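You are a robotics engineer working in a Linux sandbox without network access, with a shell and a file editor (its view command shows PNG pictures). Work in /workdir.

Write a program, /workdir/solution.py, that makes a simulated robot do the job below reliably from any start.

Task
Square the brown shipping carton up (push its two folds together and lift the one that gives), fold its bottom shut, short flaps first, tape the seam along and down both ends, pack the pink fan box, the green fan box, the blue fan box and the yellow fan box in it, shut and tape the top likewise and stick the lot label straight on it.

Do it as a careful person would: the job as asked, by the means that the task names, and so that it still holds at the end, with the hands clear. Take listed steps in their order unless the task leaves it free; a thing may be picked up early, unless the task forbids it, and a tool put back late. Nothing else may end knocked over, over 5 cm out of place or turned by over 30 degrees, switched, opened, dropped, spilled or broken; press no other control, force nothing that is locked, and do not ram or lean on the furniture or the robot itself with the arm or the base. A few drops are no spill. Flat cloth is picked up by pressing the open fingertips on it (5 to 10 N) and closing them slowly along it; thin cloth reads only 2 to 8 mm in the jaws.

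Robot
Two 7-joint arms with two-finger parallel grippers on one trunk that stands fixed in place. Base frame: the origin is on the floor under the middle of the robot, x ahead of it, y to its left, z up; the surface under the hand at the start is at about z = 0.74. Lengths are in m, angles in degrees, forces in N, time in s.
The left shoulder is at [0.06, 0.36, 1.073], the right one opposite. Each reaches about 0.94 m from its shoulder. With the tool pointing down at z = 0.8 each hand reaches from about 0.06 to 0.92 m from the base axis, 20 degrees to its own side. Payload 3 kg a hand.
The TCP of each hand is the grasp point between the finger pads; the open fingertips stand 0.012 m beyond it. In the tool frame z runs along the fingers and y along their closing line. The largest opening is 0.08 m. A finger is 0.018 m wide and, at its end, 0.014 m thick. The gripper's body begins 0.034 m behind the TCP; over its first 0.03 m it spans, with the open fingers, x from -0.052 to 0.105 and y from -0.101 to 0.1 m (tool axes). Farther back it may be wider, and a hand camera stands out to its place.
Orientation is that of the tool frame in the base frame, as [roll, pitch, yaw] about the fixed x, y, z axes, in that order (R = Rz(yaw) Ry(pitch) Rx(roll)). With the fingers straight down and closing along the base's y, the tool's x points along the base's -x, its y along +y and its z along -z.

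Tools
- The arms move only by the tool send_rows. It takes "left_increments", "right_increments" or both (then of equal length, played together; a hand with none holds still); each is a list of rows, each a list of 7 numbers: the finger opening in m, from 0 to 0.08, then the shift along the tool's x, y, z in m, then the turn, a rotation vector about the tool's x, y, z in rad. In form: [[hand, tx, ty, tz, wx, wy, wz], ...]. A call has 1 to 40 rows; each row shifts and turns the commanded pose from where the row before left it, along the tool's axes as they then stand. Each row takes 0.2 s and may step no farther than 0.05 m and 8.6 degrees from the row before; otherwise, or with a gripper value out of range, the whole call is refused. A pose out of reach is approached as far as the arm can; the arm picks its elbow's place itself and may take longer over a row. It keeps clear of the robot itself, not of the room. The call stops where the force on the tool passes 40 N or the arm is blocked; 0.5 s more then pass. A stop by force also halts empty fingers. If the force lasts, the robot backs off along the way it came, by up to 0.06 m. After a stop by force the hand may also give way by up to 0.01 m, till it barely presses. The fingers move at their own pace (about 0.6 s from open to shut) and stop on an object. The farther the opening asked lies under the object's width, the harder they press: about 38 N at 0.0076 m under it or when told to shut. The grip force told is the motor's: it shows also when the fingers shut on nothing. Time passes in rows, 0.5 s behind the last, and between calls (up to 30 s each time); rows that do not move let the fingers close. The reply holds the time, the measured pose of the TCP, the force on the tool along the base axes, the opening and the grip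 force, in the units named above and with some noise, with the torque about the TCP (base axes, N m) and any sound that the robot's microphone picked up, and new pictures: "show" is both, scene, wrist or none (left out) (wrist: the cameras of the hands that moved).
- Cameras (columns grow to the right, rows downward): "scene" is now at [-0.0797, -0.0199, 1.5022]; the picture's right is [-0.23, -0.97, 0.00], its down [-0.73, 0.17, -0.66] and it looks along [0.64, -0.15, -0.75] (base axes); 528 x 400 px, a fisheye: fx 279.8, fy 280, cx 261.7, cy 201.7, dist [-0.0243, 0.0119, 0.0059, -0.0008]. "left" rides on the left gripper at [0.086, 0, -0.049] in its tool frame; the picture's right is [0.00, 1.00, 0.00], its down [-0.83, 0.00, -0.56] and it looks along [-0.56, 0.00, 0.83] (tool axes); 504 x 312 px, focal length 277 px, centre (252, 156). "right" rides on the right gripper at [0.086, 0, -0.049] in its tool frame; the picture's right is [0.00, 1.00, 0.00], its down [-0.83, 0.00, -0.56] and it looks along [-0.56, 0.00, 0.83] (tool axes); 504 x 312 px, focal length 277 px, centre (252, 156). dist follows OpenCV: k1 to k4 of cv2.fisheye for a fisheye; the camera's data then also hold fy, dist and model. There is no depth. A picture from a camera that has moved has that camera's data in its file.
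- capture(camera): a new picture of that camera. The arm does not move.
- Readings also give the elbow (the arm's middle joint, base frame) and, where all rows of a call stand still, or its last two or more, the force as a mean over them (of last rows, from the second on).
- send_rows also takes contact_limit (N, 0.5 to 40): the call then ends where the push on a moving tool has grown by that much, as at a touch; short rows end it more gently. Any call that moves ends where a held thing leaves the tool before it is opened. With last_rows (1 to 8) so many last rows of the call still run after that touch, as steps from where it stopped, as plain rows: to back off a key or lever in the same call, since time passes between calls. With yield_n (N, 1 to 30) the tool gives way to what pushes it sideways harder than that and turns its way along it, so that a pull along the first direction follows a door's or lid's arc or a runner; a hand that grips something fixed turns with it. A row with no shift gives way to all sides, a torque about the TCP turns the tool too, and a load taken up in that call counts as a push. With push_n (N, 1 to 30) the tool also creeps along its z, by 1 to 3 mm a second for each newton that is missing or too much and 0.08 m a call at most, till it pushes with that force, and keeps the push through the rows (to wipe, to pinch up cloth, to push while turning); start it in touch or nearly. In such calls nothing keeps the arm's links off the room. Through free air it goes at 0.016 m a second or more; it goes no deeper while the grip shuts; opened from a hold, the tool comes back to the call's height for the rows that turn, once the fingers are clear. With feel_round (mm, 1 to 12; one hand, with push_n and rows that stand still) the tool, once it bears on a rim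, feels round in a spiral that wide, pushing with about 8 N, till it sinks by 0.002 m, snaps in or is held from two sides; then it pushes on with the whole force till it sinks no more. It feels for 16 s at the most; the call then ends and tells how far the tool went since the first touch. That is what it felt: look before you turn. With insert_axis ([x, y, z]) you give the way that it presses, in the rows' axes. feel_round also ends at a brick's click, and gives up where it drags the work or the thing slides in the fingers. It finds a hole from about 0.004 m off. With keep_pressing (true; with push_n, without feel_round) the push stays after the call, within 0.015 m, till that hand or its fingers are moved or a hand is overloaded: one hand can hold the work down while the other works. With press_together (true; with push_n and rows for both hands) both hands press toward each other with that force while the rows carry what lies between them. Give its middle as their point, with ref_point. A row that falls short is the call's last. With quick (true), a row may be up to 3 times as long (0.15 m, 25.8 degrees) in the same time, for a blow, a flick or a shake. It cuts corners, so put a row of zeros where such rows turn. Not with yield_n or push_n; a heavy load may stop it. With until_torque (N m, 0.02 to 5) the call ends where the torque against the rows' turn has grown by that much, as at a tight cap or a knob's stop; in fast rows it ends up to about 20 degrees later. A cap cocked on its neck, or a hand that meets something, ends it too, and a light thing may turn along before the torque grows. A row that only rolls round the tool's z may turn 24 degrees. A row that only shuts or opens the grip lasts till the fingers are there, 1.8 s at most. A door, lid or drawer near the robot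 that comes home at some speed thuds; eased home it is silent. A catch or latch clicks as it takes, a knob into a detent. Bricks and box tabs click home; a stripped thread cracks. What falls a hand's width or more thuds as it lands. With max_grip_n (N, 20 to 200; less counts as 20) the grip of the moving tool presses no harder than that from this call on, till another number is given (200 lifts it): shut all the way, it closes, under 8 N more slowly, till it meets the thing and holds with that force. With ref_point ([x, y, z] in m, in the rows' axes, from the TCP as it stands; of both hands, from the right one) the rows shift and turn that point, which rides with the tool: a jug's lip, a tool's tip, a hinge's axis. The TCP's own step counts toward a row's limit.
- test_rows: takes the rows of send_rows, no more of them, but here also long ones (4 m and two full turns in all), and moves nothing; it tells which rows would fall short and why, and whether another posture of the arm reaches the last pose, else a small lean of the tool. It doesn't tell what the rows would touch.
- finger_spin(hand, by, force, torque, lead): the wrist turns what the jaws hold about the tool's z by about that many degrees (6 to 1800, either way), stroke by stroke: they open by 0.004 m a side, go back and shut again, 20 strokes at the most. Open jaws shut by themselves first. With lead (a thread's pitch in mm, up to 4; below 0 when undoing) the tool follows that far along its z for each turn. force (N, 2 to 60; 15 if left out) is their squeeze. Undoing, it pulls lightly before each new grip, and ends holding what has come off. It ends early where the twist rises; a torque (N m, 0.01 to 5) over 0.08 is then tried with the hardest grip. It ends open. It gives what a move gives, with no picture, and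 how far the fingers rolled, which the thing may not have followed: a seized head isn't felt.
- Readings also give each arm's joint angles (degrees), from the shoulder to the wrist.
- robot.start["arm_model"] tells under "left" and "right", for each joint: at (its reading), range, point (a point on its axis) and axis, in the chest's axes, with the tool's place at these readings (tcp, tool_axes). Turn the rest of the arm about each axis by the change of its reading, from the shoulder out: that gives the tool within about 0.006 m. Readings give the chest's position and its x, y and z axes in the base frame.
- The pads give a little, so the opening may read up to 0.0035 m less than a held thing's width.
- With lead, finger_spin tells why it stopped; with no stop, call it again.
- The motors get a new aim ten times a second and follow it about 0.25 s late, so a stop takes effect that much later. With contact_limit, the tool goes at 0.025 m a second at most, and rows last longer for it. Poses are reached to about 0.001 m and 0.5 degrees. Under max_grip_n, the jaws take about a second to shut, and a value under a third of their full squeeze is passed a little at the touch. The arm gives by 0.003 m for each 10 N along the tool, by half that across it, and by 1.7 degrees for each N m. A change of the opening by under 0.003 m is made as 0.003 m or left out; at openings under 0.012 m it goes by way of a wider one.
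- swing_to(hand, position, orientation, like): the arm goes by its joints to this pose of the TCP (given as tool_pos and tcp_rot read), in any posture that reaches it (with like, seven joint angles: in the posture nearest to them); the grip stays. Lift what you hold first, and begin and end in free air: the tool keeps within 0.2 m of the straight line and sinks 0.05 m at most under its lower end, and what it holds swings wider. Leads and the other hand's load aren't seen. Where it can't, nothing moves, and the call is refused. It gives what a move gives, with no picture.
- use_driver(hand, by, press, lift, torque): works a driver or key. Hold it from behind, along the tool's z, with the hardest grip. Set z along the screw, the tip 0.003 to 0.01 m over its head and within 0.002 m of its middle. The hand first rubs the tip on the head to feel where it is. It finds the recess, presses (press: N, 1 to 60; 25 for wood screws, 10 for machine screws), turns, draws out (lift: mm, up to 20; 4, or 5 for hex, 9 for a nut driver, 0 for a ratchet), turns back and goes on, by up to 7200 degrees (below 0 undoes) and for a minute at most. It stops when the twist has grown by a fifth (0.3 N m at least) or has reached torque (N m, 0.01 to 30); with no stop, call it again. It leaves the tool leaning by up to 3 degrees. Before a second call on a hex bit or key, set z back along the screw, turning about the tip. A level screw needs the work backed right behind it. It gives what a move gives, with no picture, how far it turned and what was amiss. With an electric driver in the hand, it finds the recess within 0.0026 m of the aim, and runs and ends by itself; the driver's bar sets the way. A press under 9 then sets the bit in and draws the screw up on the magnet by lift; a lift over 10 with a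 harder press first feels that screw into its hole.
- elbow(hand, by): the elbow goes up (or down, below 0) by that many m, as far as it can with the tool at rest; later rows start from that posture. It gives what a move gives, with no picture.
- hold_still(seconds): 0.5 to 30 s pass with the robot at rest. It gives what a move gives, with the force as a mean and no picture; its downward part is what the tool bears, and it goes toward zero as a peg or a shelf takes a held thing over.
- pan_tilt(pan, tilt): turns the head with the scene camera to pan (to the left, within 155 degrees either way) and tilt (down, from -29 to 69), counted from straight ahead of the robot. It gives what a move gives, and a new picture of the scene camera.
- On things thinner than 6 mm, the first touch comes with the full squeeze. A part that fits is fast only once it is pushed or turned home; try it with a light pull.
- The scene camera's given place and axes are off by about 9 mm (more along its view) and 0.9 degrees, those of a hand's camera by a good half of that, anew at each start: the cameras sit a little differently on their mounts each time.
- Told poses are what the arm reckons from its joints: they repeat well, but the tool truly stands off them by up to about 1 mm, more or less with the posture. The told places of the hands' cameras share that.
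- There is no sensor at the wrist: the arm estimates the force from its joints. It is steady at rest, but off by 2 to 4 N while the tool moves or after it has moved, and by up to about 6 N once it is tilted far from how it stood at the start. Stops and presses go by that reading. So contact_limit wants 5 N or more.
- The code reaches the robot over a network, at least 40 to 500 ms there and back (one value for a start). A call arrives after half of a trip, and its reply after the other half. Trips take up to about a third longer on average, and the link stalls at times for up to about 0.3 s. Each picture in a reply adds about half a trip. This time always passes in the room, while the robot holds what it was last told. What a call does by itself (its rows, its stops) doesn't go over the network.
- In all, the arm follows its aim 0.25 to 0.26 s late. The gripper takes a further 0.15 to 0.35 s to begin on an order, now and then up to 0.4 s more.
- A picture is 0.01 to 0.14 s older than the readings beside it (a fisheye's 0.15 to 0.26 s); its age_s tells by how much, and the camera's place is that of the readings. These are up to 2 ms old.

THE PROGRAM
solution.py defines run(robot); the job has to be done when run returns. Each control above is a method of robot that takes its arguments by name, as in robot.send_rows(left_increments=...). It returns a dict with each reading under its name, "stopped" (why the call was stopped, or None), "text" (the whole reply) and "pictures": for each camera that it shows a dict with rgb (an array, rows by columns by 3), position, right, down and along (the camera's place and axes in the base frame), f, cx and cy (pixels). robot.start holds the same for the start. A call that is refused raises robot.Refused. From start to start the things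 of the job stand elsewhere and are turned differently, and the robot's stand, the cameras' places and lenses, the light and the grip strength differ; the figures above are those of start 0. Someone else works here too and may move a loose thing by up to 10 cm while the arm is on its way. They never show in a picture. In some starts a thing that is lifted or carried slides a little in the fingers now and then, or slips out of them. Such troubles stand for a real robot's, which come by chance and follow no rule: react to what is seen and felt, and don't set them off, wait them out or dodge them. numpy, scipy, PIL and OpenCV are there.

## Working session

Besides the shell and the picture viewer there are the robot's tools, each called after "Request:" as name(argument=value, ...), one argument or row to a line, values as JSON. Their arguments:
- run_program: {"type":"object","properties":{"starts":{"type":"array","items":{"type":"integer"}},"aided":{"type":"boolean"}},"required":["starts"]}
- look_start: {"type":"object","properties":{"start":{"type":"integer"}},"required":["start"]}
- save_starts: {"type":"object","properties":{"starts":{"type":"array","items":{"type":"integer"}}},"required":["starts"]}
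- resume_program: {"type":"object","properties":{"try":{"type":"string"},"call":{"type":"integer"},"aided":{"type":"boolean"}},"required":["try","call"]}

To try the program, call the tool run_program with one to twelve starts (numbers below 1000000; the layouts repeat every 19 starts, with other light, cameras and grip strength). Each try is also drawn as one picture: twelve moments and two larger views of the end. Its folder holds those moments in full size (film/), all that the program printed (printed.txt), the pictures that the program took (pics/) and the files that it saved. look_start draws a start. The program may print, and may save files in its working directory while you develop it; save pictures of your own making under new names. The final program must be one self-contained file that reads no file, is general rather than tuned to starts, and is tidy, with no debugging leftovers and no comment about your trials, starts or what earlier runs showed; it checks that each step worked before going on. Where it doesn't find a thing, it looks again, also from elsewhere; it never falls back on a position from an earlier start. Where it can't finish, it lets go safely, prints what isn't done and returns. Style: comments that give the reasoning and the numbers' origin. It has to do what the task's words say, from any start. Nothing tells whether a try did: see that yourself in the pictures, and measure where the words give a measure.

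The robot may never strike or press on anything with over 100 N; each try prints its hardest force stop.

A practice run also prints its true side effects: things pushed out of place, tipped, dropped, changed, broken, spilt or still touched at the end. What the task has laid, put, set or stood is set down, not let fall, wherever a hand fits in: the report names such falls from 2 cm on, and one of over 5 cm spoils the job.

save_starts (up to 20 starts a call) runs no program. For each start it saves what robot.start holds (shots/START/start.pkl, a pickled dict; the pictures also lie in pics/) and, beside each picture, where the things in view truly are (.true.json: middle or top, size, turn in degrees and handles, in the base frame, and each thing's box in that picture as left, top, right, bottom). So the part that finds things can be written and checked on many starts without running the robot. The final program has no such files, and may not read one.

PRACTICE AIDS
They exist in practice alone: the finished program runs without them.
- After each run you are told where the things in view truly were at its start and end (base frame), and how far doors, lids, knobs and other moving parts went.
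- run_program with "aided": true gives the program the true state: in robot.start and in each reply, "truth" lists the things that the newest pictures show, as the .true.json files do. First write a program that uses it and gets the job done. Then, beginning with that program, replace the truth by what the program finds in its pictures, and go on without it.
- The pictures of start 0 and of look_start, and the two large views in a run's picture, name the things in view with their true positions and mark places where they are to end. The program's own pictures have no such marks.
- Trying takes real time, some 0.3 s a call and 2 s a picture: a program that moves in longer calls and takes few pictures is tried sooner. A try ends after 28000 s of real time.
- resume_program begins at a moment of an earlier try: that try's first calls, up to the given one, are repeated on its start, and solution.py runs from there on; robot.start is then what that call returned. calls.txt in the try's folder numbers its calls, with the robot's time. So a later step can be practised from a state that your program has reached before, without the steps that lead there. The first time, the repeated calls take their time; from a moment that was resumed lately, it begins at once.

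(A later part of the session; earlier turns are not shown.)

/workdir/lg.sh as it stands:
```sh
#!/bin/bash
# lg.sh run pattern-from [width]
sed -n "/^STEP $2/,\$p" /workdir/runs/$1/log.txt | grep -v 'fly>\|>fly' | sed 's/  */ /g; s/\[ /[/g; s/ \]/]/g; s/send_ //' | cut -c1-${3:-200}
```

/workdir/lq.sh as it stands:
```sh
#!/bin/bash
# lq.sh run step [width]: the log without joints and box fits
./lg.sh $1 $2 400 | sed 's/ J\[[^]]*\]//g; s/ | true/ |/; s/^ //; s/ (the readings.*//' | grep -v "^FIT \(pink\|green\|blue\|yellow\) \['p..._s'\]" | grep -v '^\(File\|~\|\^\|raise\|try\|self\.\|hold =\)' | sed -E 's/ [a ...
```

Request:
resume_program(
  try="068_start3",
  call=66,
  aided=true,
)

```text
start 3: the program ran to its end; ended at 177 s after 27 calls; force stops 0; side effects: pk carton right is still touched; pk carton left is still touched; picture: runs/070_start3/film.png
truly, at the start (base frame, m): pink fan box middle [0.436, 0.089, 0.759], turned 3.0 degrees; brown shipping carton inside top [0.468, -0.108, 0.828], turned -93.0 degrees; green fan box middle [0.597, 0.103, 0.759], turned -99.0 degrees; blue fan box middle [0.509, 0.209, 0.759], turned 102.0 degrees; yellow fan box middle [0.648, 0.31, 0.759], turned 150.0 degrees; lot label middle [0.684, 0.078, 0.815], turned -84.0 degrees; brown shipping carton back wall middle [0.504, -0.28, 0.752], turned to 178.0 degrees (shut 90.0, open 0.0); brown shipping carton back top flap middle [0.598, -0.284, 0.752], turned to 0.0 degrees (shut 90.0, open 0.0); brown shipping carton front top flap middle [0.606, -0.115, 0.742], turned to 0.0 degrees (shut 90.0, open 0.0); brown shipping carton left top flap middle [0.604, -0.079, 0.749], turned to 0.0 degrees (shut 90.0, open 0.0); brown shipping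 carton left wall middle [0.514, -0.075, 0.749], turned to 2.0 degrees (shut 90.0, open 0.0); brown shipping carton back bottom flap middle [0.41, -0.275, 0.752], turned to 0.0 degrees (shut 90.0, open 0.0); brown shipping carton front bottom flap middle [0.418, -0.106, 0.742], turned to 0.0 degrees (shut 90.0, open 0.0); brown shipping carton left bottom flap middle [0.424, -0.071, 0.749], turned to 0.0 degrees (shut 90.0, open 0.0); label feeder middle [0.71, 0.081, 0.777], turned -84.0 degrees; leaflet middle [0.892, -0.296, 0.873], turned -87.0 degrees
truly, at the end (base frame, m): brown shipping carton middle [0.503, -0.236, 0.744], turned -94.0 degrees; pink fan box middle [0.39, 0.171, 0.759], turned 90.0 degrees; green fan box middle [0.592, 0.28, 0.759], turned -84.0 degrees; blue fan box middle [0.509, 0.209, 0.759], turned 102.0 degrees; yellow fan box middle [0.655, 0.331, 0.759], turned 135.0 degrees; brown shipping carton left wall middle [0.513, -0.094, 0.828], turned to 104.0 degrees (shut 90.0, open 0.0); brown shipping carton right wall middle [0.498, -0.337, 0.828], turned to 104.0 degrees (shut 90.0, open 0.0); brown shipping carton left bottom flap middle [0.423, -0.089, 0.829], turned to 0.0 degrees (shut 90.0, open 0.0); brown shipping carton right bottom flap middle [0.408, -0.332, 0.829], turned to -0.0 degrees (shut 90.0, open 0.0); brown shipping carton left top flap middle [0.603, -0.1, 0.827], turned to 0.0 degrees (shut 90.0, open 0.0); brown shipping carton right top flap middle [0.588, -0.343, 0.826], turned to -0.0 degrees (shut 90.0, open 0.0); brown shipping carton back wall middle [0.508, -0.196, 0.912], turned to 76.0 degrees (shut 90.0, open 0.0); brown shipping carton back bottom flap middle [0.414, -0.19, 0.913], turned to 0.0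 degrees (shut 90.0, open 0.0); brown shipping carton back top flap middle [0.601, -0.202, 0.911], turned to 0.0 degrees (shut 90.0, open 0.0); brown shipping carton front bottom flap middle [0.41, -0.23, 0.745], turned to 0.1 degrees (shut 90.0, open 0.0); brown shipping carton front top flap middle [0.597, -0.242, 0.743], turned to 0.4 degrees (shut 90.0, open 0.0)
truly, parts that move: brown shipping carton back wall turns from 90 (shut) to 0 (open) degrees: 178 at the start, 75.9 to 178 on the way, 76 at the end; brown shipping carton back top flap turns from 90 (shut) to 0 (open) degrees: 0 at the start, 0 to 0 on the way, 0 at the end; brown shipping carton front top flap turns from 90 (shut) to 0 (open) degrees: 0 at the start, 0 to 0.4 on the way, 0.4 at the end; brown shipping carton left top flap turns from 90 (shut) to 0 (open) degrees: 0 at the start, 0 to 0 on the way, 0 at the end; brown shipping carton left wall turns from 90 (shut) to 0 (open) degrees: 2 at the start, 2 to 104.1 on the way, 104 at the end; brown shipping carton back bottom flap turns from 90 (shut) to 0 (open) degrees: 0 at the start, 0 to 0 on the way, 0 at the end; brown shipping carton front bottom flap turns from 90 (shut) to 0 (open) degrees: 0 at the start, 0 to 0.1 on the way, 0.1 at the end; brown shipping carton left bottom flap turns from 90 (shut) to 0 (open) degrees: 0 at the start, 0 to 0 on the way, 0 at the end
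```

```bash
cd /workdir && ./lq.sh $(ls runs | tail -1) 0 | sed 's/o0.0[0-9]*//g; s/array//g' | tail -n +7
```

```text
152.8 exp:1986 L [0.503 -0.021 0.753] F[1 12 4]  R [0.48 -0.408 0.858] F[1 -6 2]  
(40, 0.003) [41.9] [([0.0005, 0.0045, -0.0006]), ([-0.0001, -0.0019, 0.0011])]
154.7 exp:1986 L [0.502 -0.031 0.753] F[2 8 3]  R [0.48 -0.409 0.869] F[-1 -4 1]  
156.1 exp:1986 L [0.501 -0.042 0.754] F[1 5 1]  R [0.48 -0.408 0.88] F[1 -3 2]  
157.5 exp:1986 L [0.501 -0.05 0.754] F[2 7 2]  R [0.48 -0.408 0.888] F[1 -2 2]  
158.7 exp:1986 L [0.501 -0.058 0.755] F[0 5 2]  R [0.48 -0.407 0.893] F[1 -2 1]  
159.8 exp:1986 L [0.5 -0.065 0.755] F[0 4 1]  R [0.48 -0.407 0.898] F[2 -3 1]  
(60, 0.002) [63.3] [([-0.0002, 0.0013, -0.0007]), ([-0.0003, 0.0001, 0.0003])]
161.4 exp:1986 L [0.5 -0.073 0.755] F[1 6 0]  R [0.48 -0.407 0.902] F[1 -5 1]  
162.6 exp:1986 L [0.499 -0.081 0.755] F[-1 6 2]  R [0.48 -0.407 0.907] F[1 -1 1]  
163.8 exp:1986 L [0.499 -0.09 0.755] F[2 4 0]  R [0.48 -0.406 0.91] F[0 -2 2]  
165.2 exp:1986 L [0.498 -0.097 0.755] F[2 4 -2]  R [0.48 -0.406 0.914] F[0 -2 2]  
(72, 0.002) [75.4] [([0.0002, 0.0009, -0.0008]), ([-0.0001, 0.0001, 0.])]
167.0 exp:1986 L [0.498 -0.095 0.755] F[0 4 -1]  R [0.481 -0.404 0.908] F[0 -5 9]  
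168.8 exp:1986 L [0.499 -0.091 0.755] F[2 11 -1]  R [0.481 -0.388 0.912] F[1 -5 7]  
(82, 0) [82.7] [([0.0011, 0.0037, -0.0009]), ([-0.0003, -0.0019, 0.0022])]
170.6 exp:1986 L [0.499 -0.086 0.755] F[1 8 0]  R [0.482 -0.376 0.913] F[0 -6 5]  
172.0 exp:1986 L [0.5 -0.082 0.755] F[1 5 -2]  R [0.483 -0.363 0.914] F[0 -4 2]  
(90, 0) [92.6] [([0.0006, 0.0012, -0.0009]), ([-0. , -0.0005, 0.0013])]
174.2 exp:1986 L [0.499 -0.074 0.755] F[1 3 -1]  R [0.483 -0.346 0.913] F[1 -2 0]  
176.1 exp:1986 L [0.5 -0.066 0.756] F[2 3 -1]  R [0.485 -0.328 0.911] F[0 -2 0]  
(102, 0) [104.1] [([-0.0004, 0.0003, -0.0005]), ([0. , -0.001 , -0.0003])]
```

```bash
cd /workdir && ls && wc -l src/*.py && cat src/a_base.py
```

```text
L.py
S.py
aik.py
col.py
dbg.py
dev.py
e1.py
e10.py
e11.py
e12.py
e13.py
e14.py
e15.py
e16.py
e17.py
e18.py
e19.py
e2.py
e20.py
e21.py
e22.py
e23.py
e24.py
e25.py
e26.py
e2_turn.py
e3.py
e4.py
e5.py
e6.py
e7.py
e8.py
e9.py
ed.py
edge.py
ex.py
k1.py
k10.py
k11.py
k12.py
k13.py
k14.py
k15.py
k16.py
k17.py
k18.py
k19.py
k2.py
k20.py
k21.py
k22.py
k23.py
k24.py
k25.py
k26.py
k27.py
k28.py
k29.py
k3.py
k30.py
k31.py
k32.py
k4.py
k5.py
k6.py
k7.py
k8.py
k9.py
kin.py
last.sh
lay.py
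lay0.pkl
lg.sh
lib0.py
lib1.py
lib2.py
lib3.py
lib4.py
lib5.py
lq.sh
mk.sh
mont.py
off.py
pics
runs
shots
solution.py
src
start0
tile.py
v
viz.py
x1.py
  190 src/a_base.py
  220 src/b_vision.py
  140 src/c_rig.py
  192 src/d_things.py
  238 src/e_poses.py
  251 src/f_plan.py
  672 src/g_job.py
 1903 total
"""Make up a flat shipping carton, pack four fan boxes in it, tape it shut and label it.

Words used throughout: a `spot` is (x, y, heading in degrees) of a thing on the table. For the carton,
e is the direction of its seam (towards the robot's left end), f points across it away from the robot.
Lengths are in m, angles in degrees, forces in N.
"""
import contextlib
import itertools
import math
import re
from functools import partial
from typing import NamedTuple

import cv2
import numpy as np
from scipy.optimize import least_squares
from scipy.spatial.transform import Rotation

X, Y, Z = np.eye(3)
TABLE = 0.74
HANDS = ("left", "right")
SIDE = {"left": 1, "right": -1}


class Trouble(Exception):
    """A step did not come out as it should."""


# ---------------------------------------------------------------- geometry

def sind(angle):
    return math.sin(math.radians(angle))


def cosd(angle):
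    return math.cos(math.radians(angle))


def wrap(angle, period=360):
    return (angle + period / 2) % period - period / 2


def unit(v):
    return v / np.linalg.norm(v)


def heading(angle):
    return np.array([cosd(angle), sind(angle), 0.0])


def bearing(v):
    return math.degrees(math.atan2(v[1], v[0]))


def rot(axis, angle):
    return cv2.Rodrigues(axis * math.radians(angle))[0]


def frame(z, x):
    """Tool orientation with the fingers along z and the camera on the side of x."""
    x = unit(x - z * (x @ z))
    return np.column_stack([x, np.cross(z, x), z])


def leaning(direction, lean):
    """Straight down, but leaning by an angle towards a level direction."""
    return direction * sind(lean) - Z * cosd(lean)


def down(yaw, lean=0):
    """Fingers down, leaning towards a heading; the hand's camera looks ahead along that heading."""
    return frame(leaning(heading(yaw), lean), -heading(yaw))


def axes(spot, height=0.0):
    """A spot's point at a height, and its directions e and f."""
    return np.array([spot[0], spot[1], height]), heading(spot[2]), heading(spot[2] - 90)


def place(points, spot):
    """Points of a thing's own frame (x along its heading) in the base frame."""
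    return np.asarray(points) @ rot(Z, spot[2]).T + [spot[0], spot[1], 0]


def shifted(spot, along, left=0.0, turn=0.0):
    """A spot moved along its heading and to its left, and turned."""
    return np.array([*place([along, left, 0], spot)[:2], spot[2] + turn])


def grid(spot, along, across, height):
    """Points at all pairs of distances along a spot's heading and to its left."""
    u, v = np.meshgrid(along, across, indexing="ij")
    return place(np.stack([u, v, np.full(u.shape, height)], -1), spot)


def cuboid(low, high):
    """The six faces of a box between two corners, as quads."""
    corners = np.array(list(itertools.product(*zip(low, high))))
    return corners[[[0, 1, 3, 2], [4, 5, 7, 6], [0, 1, 5, 4], [2, 3, 7, 6], [0, 2, 6, 4], [1, 3, 7, 5]]]


def drum(x, y, radius, low, high):
    """An upright cylinder, as quads."""
    rim = [(x + radius * cosd(a), y + radius * sind(a)) for a in range(0, 361, 15)]
    sides = [[(*p, low), (*q, low), (*q, high), (*p, high)] for p, q in zip(rim, rim[1:])]
    caps = [[(x, y, z)] + [(*p, z) for p in rim[i:i + 3]] for i in range(0, 24, 2) for z in (low, high)]
    return np.array(sides + caps)


# ---------------------------------------------------------------- the arms' kinematics
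# Link lengths as read from robot.start["arm_model"]. The left arm's readings mirror the right arm's.

SHOULDER = {hand: np.array([0.06, 0.36 * SIDE[hand], 1.073]) for hand in HANDS}
UPPER_ARM, ELBOW_OFFSET, FOREARM, WRIST_OFFSET, TOOL_LENGTH = 0.316, 0.0825, 0.384, 0.088, 0.207
# The elbow's lower limit is raised to 40: the arm is straight at about 27 and has no reserve left there.
LIMITS = np.array([[-164, 164], [-99, 99], [-164, 164], [40, 174], [-164, 164], [-33, 179], [-209, 119]])


def arm_spheres(hand, joints):
    """Spheres (x, y, z, radius) that fill an arm down to its hand."""
    R, frames = np.eye(3), []
    for i, angle in enumerate(joints):
        R = R @ (rot(Y, angle) if i % 2 else rot(Z, -SIDE[hand] * angle))
        frames.append(R)
    shoulder = SHOULDER[hand]
    elbow = shoulder + frames[2] @ [ELBOW_OFFSET, 0, UPPER_ARM]
    wrist = elbow + frames[3] @ [-ELBOW_OFFSET, 0, FOREARM]
    tcp = wrist + frames[5] @ [-WRIST_OFFSET, 0, TOOL_LENGTH]
    spheres = [(shoulder - Z * d, 0.083) for d in (0, 0.08, 0.16, 0.24, 0.32)]
    spheres += [(shoulder + frames[2][:, 2] * d, 0.073) for d in (0.08, 0.16, 0.24)] + [(elbow, 0.088)]
    spheres += [(wrist - frames[3][:, 2] * d, 0.068) for d in (0.36, 0.29, 0.22, 0.15, 0.08, 0)]
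    spheres += [(wrist + frames[4] @ [0, 0.07, -d], 0.048) for d in (0, 0.07, 0.14)]
    spheres += [(tcp - R[:, 2] * d, 0.05) for d in (0.26, 0.21, 0.16, 0.11)]
    return np.array([(*centre, radius) for centre, radius in spheres])


def hand_spheres(position, R, opening):
    """Spheres (x, y, z, radius) that fill a hand: its body, the block and the camera on it, and the fingers."""
    spheres = [(x, y, z, 0.018) for x in (-0.014, 0.014) for y in np.linspace(-0.084, 0.084, 7) for z in (-0.052, -0.082)]
    spheres += [(-0.034, y, -0.062, 0.019) for y in (-0.015, 0.015)] + [(0.048, 0, -0.066, 0.018), (0.084, 0, -0.052, 0.026)]
    spheres += [(0, side * (opening / 2 + radius), z, radius) for side in (1, -1)
                for z, radius in ((0.004, 0.008), (-0.008, 0.009), (-0.023, 0.012))]
    spheres = np.array(spheres)
    return np.column_stack([position + spheres[:, :3] @ R.T, spheres[:, 3]])


def postures(hand, position, R):
    """All joint angles that give a tool pose, the best first, each with its least distance from a limit.

    The last joint is swept through its range; the other six then follow in closed form.
    """
    def dot(a, b):
        return (a * b).sum(-1, keepdims=True)

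    sign = -SIDE[hand]
    l1, l2 = math.hypot(UPPER_ARM, ELBOW_OFFSET), math.hypot(FOREARM, ELBOW_OFFSET)
    bend1, bend2 = math.atan2(ELBOW_OFFSET, UPPER_ARM), math.atan2(ELBOW_OFFSET, FOREARM)
    j7 = np.radians(np.tile(np.arange(-207, 119, 3.0), 2))[:, None]
    branch = np.repeat([1, -1], len(j7) // 2)[:, None]
    x6 = np.cos(j7) * R[:, 0] - sign * np.sin(j7) * R[:, 1]
    y6 = np.cross(R[:, 2], x6)
    reach = position - TOOL_LENGTH * R[:, 2] + WRIST_OFFSET * x6 - SHOULDER[hand]
    length = np.sqrt(dot(reach, reach))
    reach = reach / length
    with np.errstate(invalid="ignore", divide="ignore"):
        j4 = np.pi - np.arccos((l1 ** 2 + l2 ** 2 - length ** 2) / (2 * l1 * l2)) + bend1 + bend2
        slope = np.arccos((l2 ** 2 + length ** 2 - l1 ** 2) / (2 * l2 * length)) + bend2
        across = y6 - reach * dot(y6, reach)
        size = np.sqrt(dot(across, across))
        share = dot(reach, y6) / np.tan(slope) / size
        to_elbow = (share * across + branch * np.sqrt(1 - share ** 2) * np.cross(reach, across)) / size
    z4, y4 = np.cos(slope) * reach - np.sin(slope) * to_elbow, np.cross(to_elbow, reach)
    x4 = np.cross(y4, z4)
    z3 = np.cos(j4) * z4 - np.sin(j4) * x4
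    j1, j2 = np.arctan2(z3[:, 1:2], z3[:, :1]), np.arccos(np.clip(z3[:, 2:], -1, 1))
    j3 = np.arctan2(y4[:, 2:], -np.cross(y4, z3)[:, 2:])
    j5, j6 = np.arctan2(-dot(y6, x4), dot(y6, y4)), np.arctan2(-dot(z4, x6), dot(z4, R[:, 2]))
    back = np.pi * (abs(j1) > np.pi / 2)
    q = np.degrees(np.hstack([sign * wrap(j1 + back, 2 * np.pi), np.cos(back) * j2, sign * wrap(j3 + back, 2 * np.pi),
                              j4, sign * j5, j6, j7]))
    margin = np.minimum(q - LIMITS[:, 0], LIMITS[:, 1] - q).min(1)
    swivel = np.degrees(np.arcsin(np.minimum(abs(y4[:, 2]), 1)))
    good = np.flatnonzero((margin > 0) & (to_elbow[:, 2] > 0) & (swivel < 55))
    # An upright elbow keeps the arms apart and off the work; nearness to a limit weighs three times as much.
    order = good[np.argsort(swivel[good] + 3 * np.maximum(0, 30 - margin[good]))]
    return list(zip(q[order], margin[order]))


def posture(hand, position, R):
    return next(iter(postures(hand, position, R)), (None, -1))
```

```bash
cd /workdir && cat src/c_rig.py src/e_poses.py
```

```text
# ---------------------------------------------------------------- moving the robot

class Pose(NamedTuple):
    """A hand's place, orientation and opening; an opening of None stays as it is."""
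    position: np.ndarray
    R: np.ndarray
    opening: float = None

    def moved(self, shift):
        return self._replace(position=self.position + shift)

    def raised(self, z):
        return self.moved(Z * (z - self.position[2]))

    def opened(self, opening):
        return self._replace(opening=opening)


def tip_at(point, R, opening, x=0.0, y=0.0):
    """The pose that puts a point (x, y) of the plane of the fingertips at `point`."""
    return Pose(point - R @ [x, y, 0.012], R, opening)


def increment(start, goal):
    """The row that leads from one pose to another."""
    spin = Rotation.from_matrix(start.R.T @ goal.R).as_rotvec()
    opening = start.opening if goal.opening is None else goal.opening
    return [float(value) for value in (opening, *((goal.position - start.position) @ start.R), *spin)]


def between(start, goal, share):
    opening, *row = increment(start, goal)
    shift, spin = np.reshape(row, (2, 3)) * share
    return Pose(start.position + start.R @ shift, start.R @ cv2.Rodrigues(spin)[0], opening)


# Among the things a hand sinks by no more than this a row: with the stop's delay, a blow then stays under 85 N.
SINK = 0.011


class Touched(Trouble):
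    """A move with a contact limit has met something."""


class Dropped(Trouble):
    """What a hand held has left it."""


class Rig:
    """The robot's calls, in terms of poses in the base frame."""

    def __init__(self, robot):
        self.robot, self.readings = robot, dict(robot.start)
        self.aim = {hand: self.pose(hand) for hand in HANDS}
        self.cameras = {name: Camera(name) for name in ("scene", *HANDS)}

    def call(self, control, **arguments):
        reply = getattr(self.robot, control)(**arguments)
        self.readings.update(reply)
        return reply

    def pose(self, hand):
        R = Rotation.from_euler("xyz", self.readings[hand + "_tcp_rot"], degrees=True).as_matrix()
        return Pose(np.array(self.readings[hand + "_tool_pos"]), R, min(0.08, max(0.0, self.opening(hand))))

    def opening(self, hand):
        return self.readings[hand + "_opening"]

    def joints(self, hand):
        return np.array(self.readings[hand + "_joint angles"])

    def force(self, hand):
        return np.array(self.readings[hand + "_contact_force"])

    def wait(self, seconds):
        self.call("hold_still", seconds=seconds)

    def move(self, left=None, right=None, step=0.04, turn=7.5, loose=False, **options):
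        """Straight moves through poses, both hands' in step, by at most `step` m and `turn` degrees a row.

        Any stop is trouble, except with `loose` that something has left the jaws.
        """
        paths = {hand: [path] if isinstance(path, Pose) else list(path)
                 for hand, path in zip(HANDS, (left, right)) if path is not None}
        poses = {hand: [self.aim[hand]] for hand in paths}
        for i in range(max(map(len, paths.values()))):
            legs = {hand: (poses[hand][-1], path[min(i, len(path) - 1)]) for hand, path in paths.items()}
            sizes = [np.linalg.norm(np.reshape(increment(*leg)[1:], (2, 3)), axis=1) for leg in legs.values()]
            sinking = [start.position[2] - goal.position[2] for start, goal in legs.values() if goal.position[2] < 1.05]
            count = max(1, math.ceil(max(*np.max(sizes, 0) / [step, math.radians(turn)], max(sinking, default=0) / SINK) - 1e-6))
            for hand, leg in legs.items():
                poses[hand] += [between(*leg, (k + 1) / count) for k in range(count)]
        while len(poses[hand]) > 1:
            rows = {hand + "_increments": [increment(*pair) for pair in zip(way, way[1:41])] for hand, way in poses.items()}
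            reply = self.call("send_rows", **rows, **options)
            stop = reply["stopped"] or next((key for key in reply if "out of reach" in key), None)
            row = re.search(r"row (\d+)", stop or "")
            poses = {hand: way[min(int(row[1]) if row else 40, len(way) - 1):] for hand, way in poses.items()}
            for hand, way in poses.items():
                self.aim[hand] = self.pose(hand).opened(way[0].opening) if stop else way[0]
            if stop and loose and "left the tool" in stop:
                return self.move(**poses, step=step, turn=turn, loose=loose, **options)
            if stop:
                kind = Touched if "as much as was asked" in stop else Dropped if "left the tool" in stop else Trouble
                raise kind(f"a move ended early ({stop})")

    def grip(self, hand, opening, force=200):
        """Opens or shuts the fingers, with at most this force, and gives the opening they come to."""
        self.move(**{hand: [self.aim[hand].opened(opening)] * 6}, max_grip_n=force, loose=True)
        return self.opening(hand)

    def swing(self, hand, pose, like):
        """Goes through free air to a pose, in the posture nearest to some joint angles. The opening stays."""
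        def go(position, R, joints):
            angles = Rotation.from_matrix(R).as_euler("xyz", degrees=True)
            try:
                reply = self.call("swing_to", hand=hand, position=position.tolist(), orientation=angles.tolist(), like=joints.tolist())
            except self.robot.Refused:
                return False
            self.aim[hand] = self.pose(hand).opened(self.aim[hand].opening)
            if reply["stopped"]:
                raise Trouble(f"the {hand} arm was stopped: {reply['stopped']}")
            return True

        if go(pose.position, pose.R, like):
            return
        # A wide change of the wrist strays too far from the straight line: stop half way, fingers down.
        ends = np.array([self.pose(hand).position, pose.position])
        middle = np.append(ends.mean(0)[:2], ends[:, 2].max() + 0.03)
        stops = [(down(yaw), joints) for yaw in range(0, 360, 15) for joints, _ in postures(hand, middle, down(yaw))[:1]]
        stops.sort(key=lambda stop: abs(stop[1] - (like + self.joints(hand)) / 2).sum())
        if not any(go(middle, *stop) and go(pose.position, pose.R, like) for stop in stops[:3]):
            raise Trouble(f"the {hand} arm finds no way to {pose.position.round(2)}")

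    def picture(self, name):
        data = self.call("capture", camera=name)["pictures"][name]
        robot = [arm_spheres(hand, self.joints(hand)) for hand in HANDS] + [hand_spheres(*self.pose(hand)) for hand in HANDS]
        return Picture(self.cameras[name], data, np.concatenate(robot))


# ---------------------------------------------------------------- the hands' poses for each piece of work
# In these, `side` is +1 for the left hand or end and -1 for the right one. A finger's edge is 0.009 from its middle.

EDGE = 0.009
CLEAR_Z = 1.1  # hands swing about above the leaflet and the carton's tallest stance, both about 1.01
PARK = {"left": Pose(np.array([0.40, 0.40, 1.14]), down(-50)), "right": Pose(np.array([0.36, -0.58, 1.16]), down(40))}


def gaze(target, yaw, distance, lean=0):
    """Turns the hand's camera, which looks 34 degrees off the fingers, on a point."""
    R = down(yaw, lean)
    return Pose(target - distance * leaning(heading(yaw), 34 + lean) - R @ [0.086, 0, -0.049], R, 0.08)


def watching(side, spot, height=0.87):
    """Sees the carton, top and end wall, from beyond one end, and leaves the head its view."""
    return gaze(np.append(spot[:2], height), spot[2] + 90 + 90 * side, 0.42, 8)


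def dragging(hand, point):
    """Shut fingers on a point, leaning away from the shoulder for more reach."""
    away = heading(bearing(point - SHOULDER[hand]))
    return tip_at(point, frame(leaning(away, 20), away), 0.0, -EDGE)


def at_fold(side, spot, along, height, lean, flank):
    """A point of the fingers' flank (x, z in the tool's frame) at a fold of the carton; the hand leans to the left."""
    middle, e, f = axes(spot, height)
    R = frame(leaning(-e, lean), side * e)
    return Pose(middle + e * along - f * 0.015 - R @ [flank[0], 0, flank[1]], R, 0.04)


END_WALL, RAISED = 0.17, 72  # up to this angle of the end walls the left fingertips have room at the lower fold


def lower_wall(angle):
    """How far along the flat carton's e the lower wall's middle lies once the end walls stand at an angle."""
    return 0.0815 - END_WALL * (1 - cosd(min(angle, RAISED)))


def leaning_over(spot, angle, radius=0.1695):
    """The right hand on the tube's upper right edge, with the end walls at an angle; `spot` is the flat carton's.

    The fingers just touch at a radius of 0.1745 round the lower right edge; less presses the tube onto the table.
    """
    along = lower_wall(RAISED) - 0.12 - radius * cosd(angle - 4)
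    return at_fold(-1, spot, along, TABLE + BOARD + radius * sind(angle - 4), 30, (0, 0))


def raising(side, spot, angle, squeeze, up=0.0):
    """The right fold goes straight up while the left hand follows the other; beyond RAISED it goes over to the left.

    From 40 degrees on the hands lean: the left one stays clear of its wall, the right one comes to rest on its edge.
    Past 81 degrees the left hand backs off, but still keeps the tube from sliding away.
    """
    lean = min(30, max(0, angle - 40))
    if side > 0:
        along = lower_wall(angle) + 0.1225 + 0.0014 * max(0, angle - 81)
        pose = at_fold(1, spot, along, 0.7415 + 0.018 * sind(0.8 * lean), 0.8 * lean, (-EDGE, 0.012))
    elif angle <= RAISED:
        pose = at_fold(-1, spot, -0.2055, max(0.7535, 0.7475 + END_WALL * sind(angle)), lean, (-EDGE, 0))
    else:
        pose = leaning_over(spot, angle)
    return pose.moved(Z * up - side * squeeze * heading(spot[2]))


def at_end(side, point, azimuth, roll, half, tilt=6):
    """Fingertips against an end wall, `half` from the middle. Rolling from -90 to 0 turns the near side up.

    The left hand lags by 15 degrees, which lifts the far end of its body over the label feeder.
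    """
    e = heading(azimuth)
    up = rot(e, roll - 15 * (side > 0)) @ Z
    tilt *= cosd(roll)
    R = frame(-side * e * cosd(tilt) - up * sind(tilt), up)
    return tip_at(point + side * e * half + up * EDGE, R, 0.02, EDGE)


class Turn(NamedTuple):
    """A quarter turn: the grip (towards the robot, up) from the carton's middle, and how far beyond the work spot it lands."""
    before: Stance
    after: Stance
    grip: tuple
    beyond: float
    tilt: float  # the hands rise to this as they set the carton down, to keep the wrists off the table's things


TURNS = (Turn(TUBE, BOTTOM_UP, (0.02, 0.061), 0, 6), Turn(BOTTOM_UP, ON_SIDE, (0.02, 0.0235), 0.043, 6),
         Turn(ON_SIDE, UPRIGHT, (0.028, 0.058), 0, 25))
TURN_Z = 1.02  # the carton's far corner swings 0.22 under the grip


def landing(turn, work):
    return np.append(work[:2] + axes(work)[2][:2] * turn.beyond, work[2])


def turn_grips(turn, start, goal):
    near, up = turn.grip
    return (axes(start, turn.before.height + up)[0] - axes(start)[2] * near,
            axes(goal, turn.after.height + near + 0.0005)[0] + axes(goal)[2] * up)


# Heights of the short flaps' hinges, of the long flaps' hinges and of the shut flaps' face.
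LEVELS = {BOTTOM_UP: (0.923, 0.927, 0.929), UPRIGHT: (0.841, 0.843, 0.845)}
HINGE_ALONG, HINGE_ACROSS = 0.122, 0.087


def inside(spot, z, along, across=0.027, roll=0, opening=None):
    """Fingers down, closing along the seam. At 0.027 across, camera and body just fit between the long flaps."""
    middle, e, f = axes(spot, z)
    return Pose(middle + e * along + f * across, frame(leaning(e, roll), -f), opening)


def on_short_flap(side, spot, inward, height):
    """The back of the inner finger, 0.054 from the TCP, inside and above a short bottom flap's hinge."""
    return inside(spot, LEVELS[BOTTOM_UP][0] + height + 0.012, side * (HINGE_ALONG - inward + 0.054), opening=0.08)


def at_corner(side, spot, inward, height, across, roll, opening=0.08, far=False):
    """From beyond an end, one finger on the short top flap (the near one, or the far one's pad), one by the far flap."""
    middle, e, f = axes(spot, LEVELS[UPRIGHT][0] + height)
    up = rot(e, roll) @ Z
    R = frame(-side * e * cosd(20) - up * sind(20), up)
    finger = (opening / 2 if far else -opening / 2 - 0.014) * np.sign(R[:, 1] @ f)
    return tip_at(middle + side * e * (HINGE_ALONG - inward) + f * across, R, opening, -EDGE, finger)


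def on_long_flap(side, spot, stance, angle, radius=0.062, off=0.0):
    """Fingertips on a long flap that stands at an angle: the left hand has the near one, the right hand the far one.

    The hands lean apart as their fingertips come together.
    """
    middle, _, f = axes(spot, LEVELS[stance][1])
    inward = side * f
    tip = (middle - inward * HINGE_ACROSS + (inward * sind(angle) + Z * cosd(angle)) * radius
           + (Z * sind(angle) - inward * cosd(angle)) * (0.002 + off))
    return tip_at(tip, frame(leaning(inward, min(25, 5 + angle / 3)), -inward), 0.06, -EDGE if angle < 65 else EDGE)


def holding(spot, stance, height, along=-0.07, yaw=57):
    """The left hand astride the seam, a finger on each long flap, leaning out of the gun's way."""
    middle, e, _ = axes(spot, LEVELS[stance][2] + height)
    away = -heading(spot[2] + yaw)
    return tip_at(middle + e * along, frame(leaning(away, 36), away), 0.08, -EDGE)


def standing_by(spot, stance):
    """Where the left hand waits while the gun passes."""
    return holding(spot, stance, 0.06, 0.05, 50).moved(-0.16 * axes(spot)[2])


# The jaws hold the gun's handle; a `hold` is the gun's pitch in them and the TCP's x and z in the gun's frame.
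NOMINAL_HOLD = (66, -0.133, 0)
NOSE, ROLLER, ROLLER_RADIUS = np.array([0.1535, -0.017, -0.029]), np.array([0.1415, -0.0505, 0]), 0.012
LEFT_LEG, RIGHT_LEG = 0.045, 0.065  # with the roller so far down the ends, the tape runs about 0.05 down each


def gun_holding(hold):
    return Pose(np.array([hold[1], -0.017, hold[2]]), rot(Y, -hold[0]) @ down(0), 0.0)


def pivoting(spot, hold, pitch):
    """The hand on the handle while the gun, nose on the table, is pitched up and turns in the loose jaws.

    The last third of the turn comes from leaning the hand instead, which saves reach.
    """
    turned, lean = rot(Z, spot[2]), max(0, pitch - 15) * 0.4
    nose = place(NOSE + Z * GUN_Z, spot)
    return Pose(nose + turned @ rot(Y, pitch - lean) @ (gun_holding(hold).position - NOSE), down(spot[2], lean), 0.0)


def rolling(spot, stance, hold, along, height, pitch, normal=0, push=0):
    """The gun's roller at a place beside the carton, pressing with `push` on a face whose normal is given as an angle
    (0 left end, 90 top, 180 right end). The gun's nose points along e at a pitch of 0 and down at -90.
    """
    middle, e, f = axes(spot, LEVELS[stance][2] + height)
    roller, outward = middle + e * along, e * cosd(normal) + Z * sind(normal)
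    gun, hand = rot(f, pitch) @ np.column_stack([e, Z, f]), gun_holding(hold)
    position = roller + gun @ (hand.position - ROLLER)
    # Measured give in m per N: the arm's, and mainly the wrist's, across the long lever of the gun.
    soft = np.cross(f, unit(roller - position))
    give = 0.0004 * Z * outward[2] + 0.0003 * outward + 0.0029 * soft * (soft @ outward)
    return Pose(position - push * give, gun @ hand.R, 0.0)


def gun_approach(spot, stance, hold):
    """From the right, over the raised flaps, to beside the left end. It starts nearer the robot, to stay in reach."""
    way = ((-0.27, 0.04, -55, 0.1), (-0.15, 0.08, -55, 0.06), (0, 0.08, -55, 0), (0.17, 0.075, -60, 0), (0.19, 0, -70, 0),
           (0.18, -LEFT_LEG, -80, 0))
    return [rolling(spot, stance, hold, *key).moved(-nearer * axes(spot)[2]) for *key, nearer in way]


# The held gun is shown to the left camera above the work, where both arms reach well. The camera looks along the
# side plate, which then hides nothing.
SHOWING = {"left": gaze(np.array([0.36, -0.31, 1.19]), -105, 0.3, 21),
           "right": rolling((0.36, -0.2, 90), BOTTOM_UP, NOMINAL_HOLD, -0.06, 0.11, -55)}

# A `grip` on a fan box: camera at its tail (0) or head (180), TCP beyond its middle, lean, TCP's height.
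PACKING_GRIPS = [(flip, 0.018, 0, 0.771) for flip in (0, 180)]
OTHER_GRIPS = [(flip, offset, lean, z) for lean in (0, 12, -12, 24, -24) for z in (0.771, 0.776)
               for offset in (0.016, -0.016, 0.034, -0.034) for flip in (0, 180)]


def on_box(spot, grip):
    flip, offset, lean, z = grip
    return Pose(np.append(spot[:2], z) + heading(spot[2] + flip) * offset, down(spot[2] + flip, lean), 0.066)


def box_holding(values):
    """The hand in a box's frame: the TCP beyond its middle, the TCP's height, and how far the box has tilted."""
    return on_box((0, 0, 0), (0, values[0], values[2], values[1]))


def with_label(tip, direction, slope, opening):
    """Fingers along a direction and sloping down, one above and one below the label; the camera is on their right."""
    return tip_at(tip, frame(leaning(direction, 90 - slope), np.cross(direction, Z)), opening)


def peeling(label, pulled, opening=0.0):
    """Pinches the label 0.015 in from its loose end and peels it at 50 degrees; `pulled` is below 0 on the way in."""
    middle, u, _ = axes(label, LABEL_Z + 0.006)
    way = u if pulled < 0 else u * (1 - cosd(50)) + Z * sind(50)
    return with_label(middle - u * (LABEL_HALF[0] - 0.015) + way * pulled, u, 36 + min(6, max(0, pulled * 400)), opening)


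LABEL_ACROSS = 0.043  # the middle of the far top flap, where the leaflet shows the label


def laying(spot, along, height, opening=0.0):
    middle, e, f = axes(spot, LEVELS[UPRIGHT][2] + height)
    return with_label(middle + f * LABEL_ACROSS + e * along, -e, 55, opening)


def dabbing(spot, along, height):
    middle, e, f = axes(spot, LEVELS[UPRIGHT][2] + height)
    return tip_at(middle + f * LABEL_ACROSS + e * along, frame(leaning(e, 25), -e), 0.03, EDGE)
```

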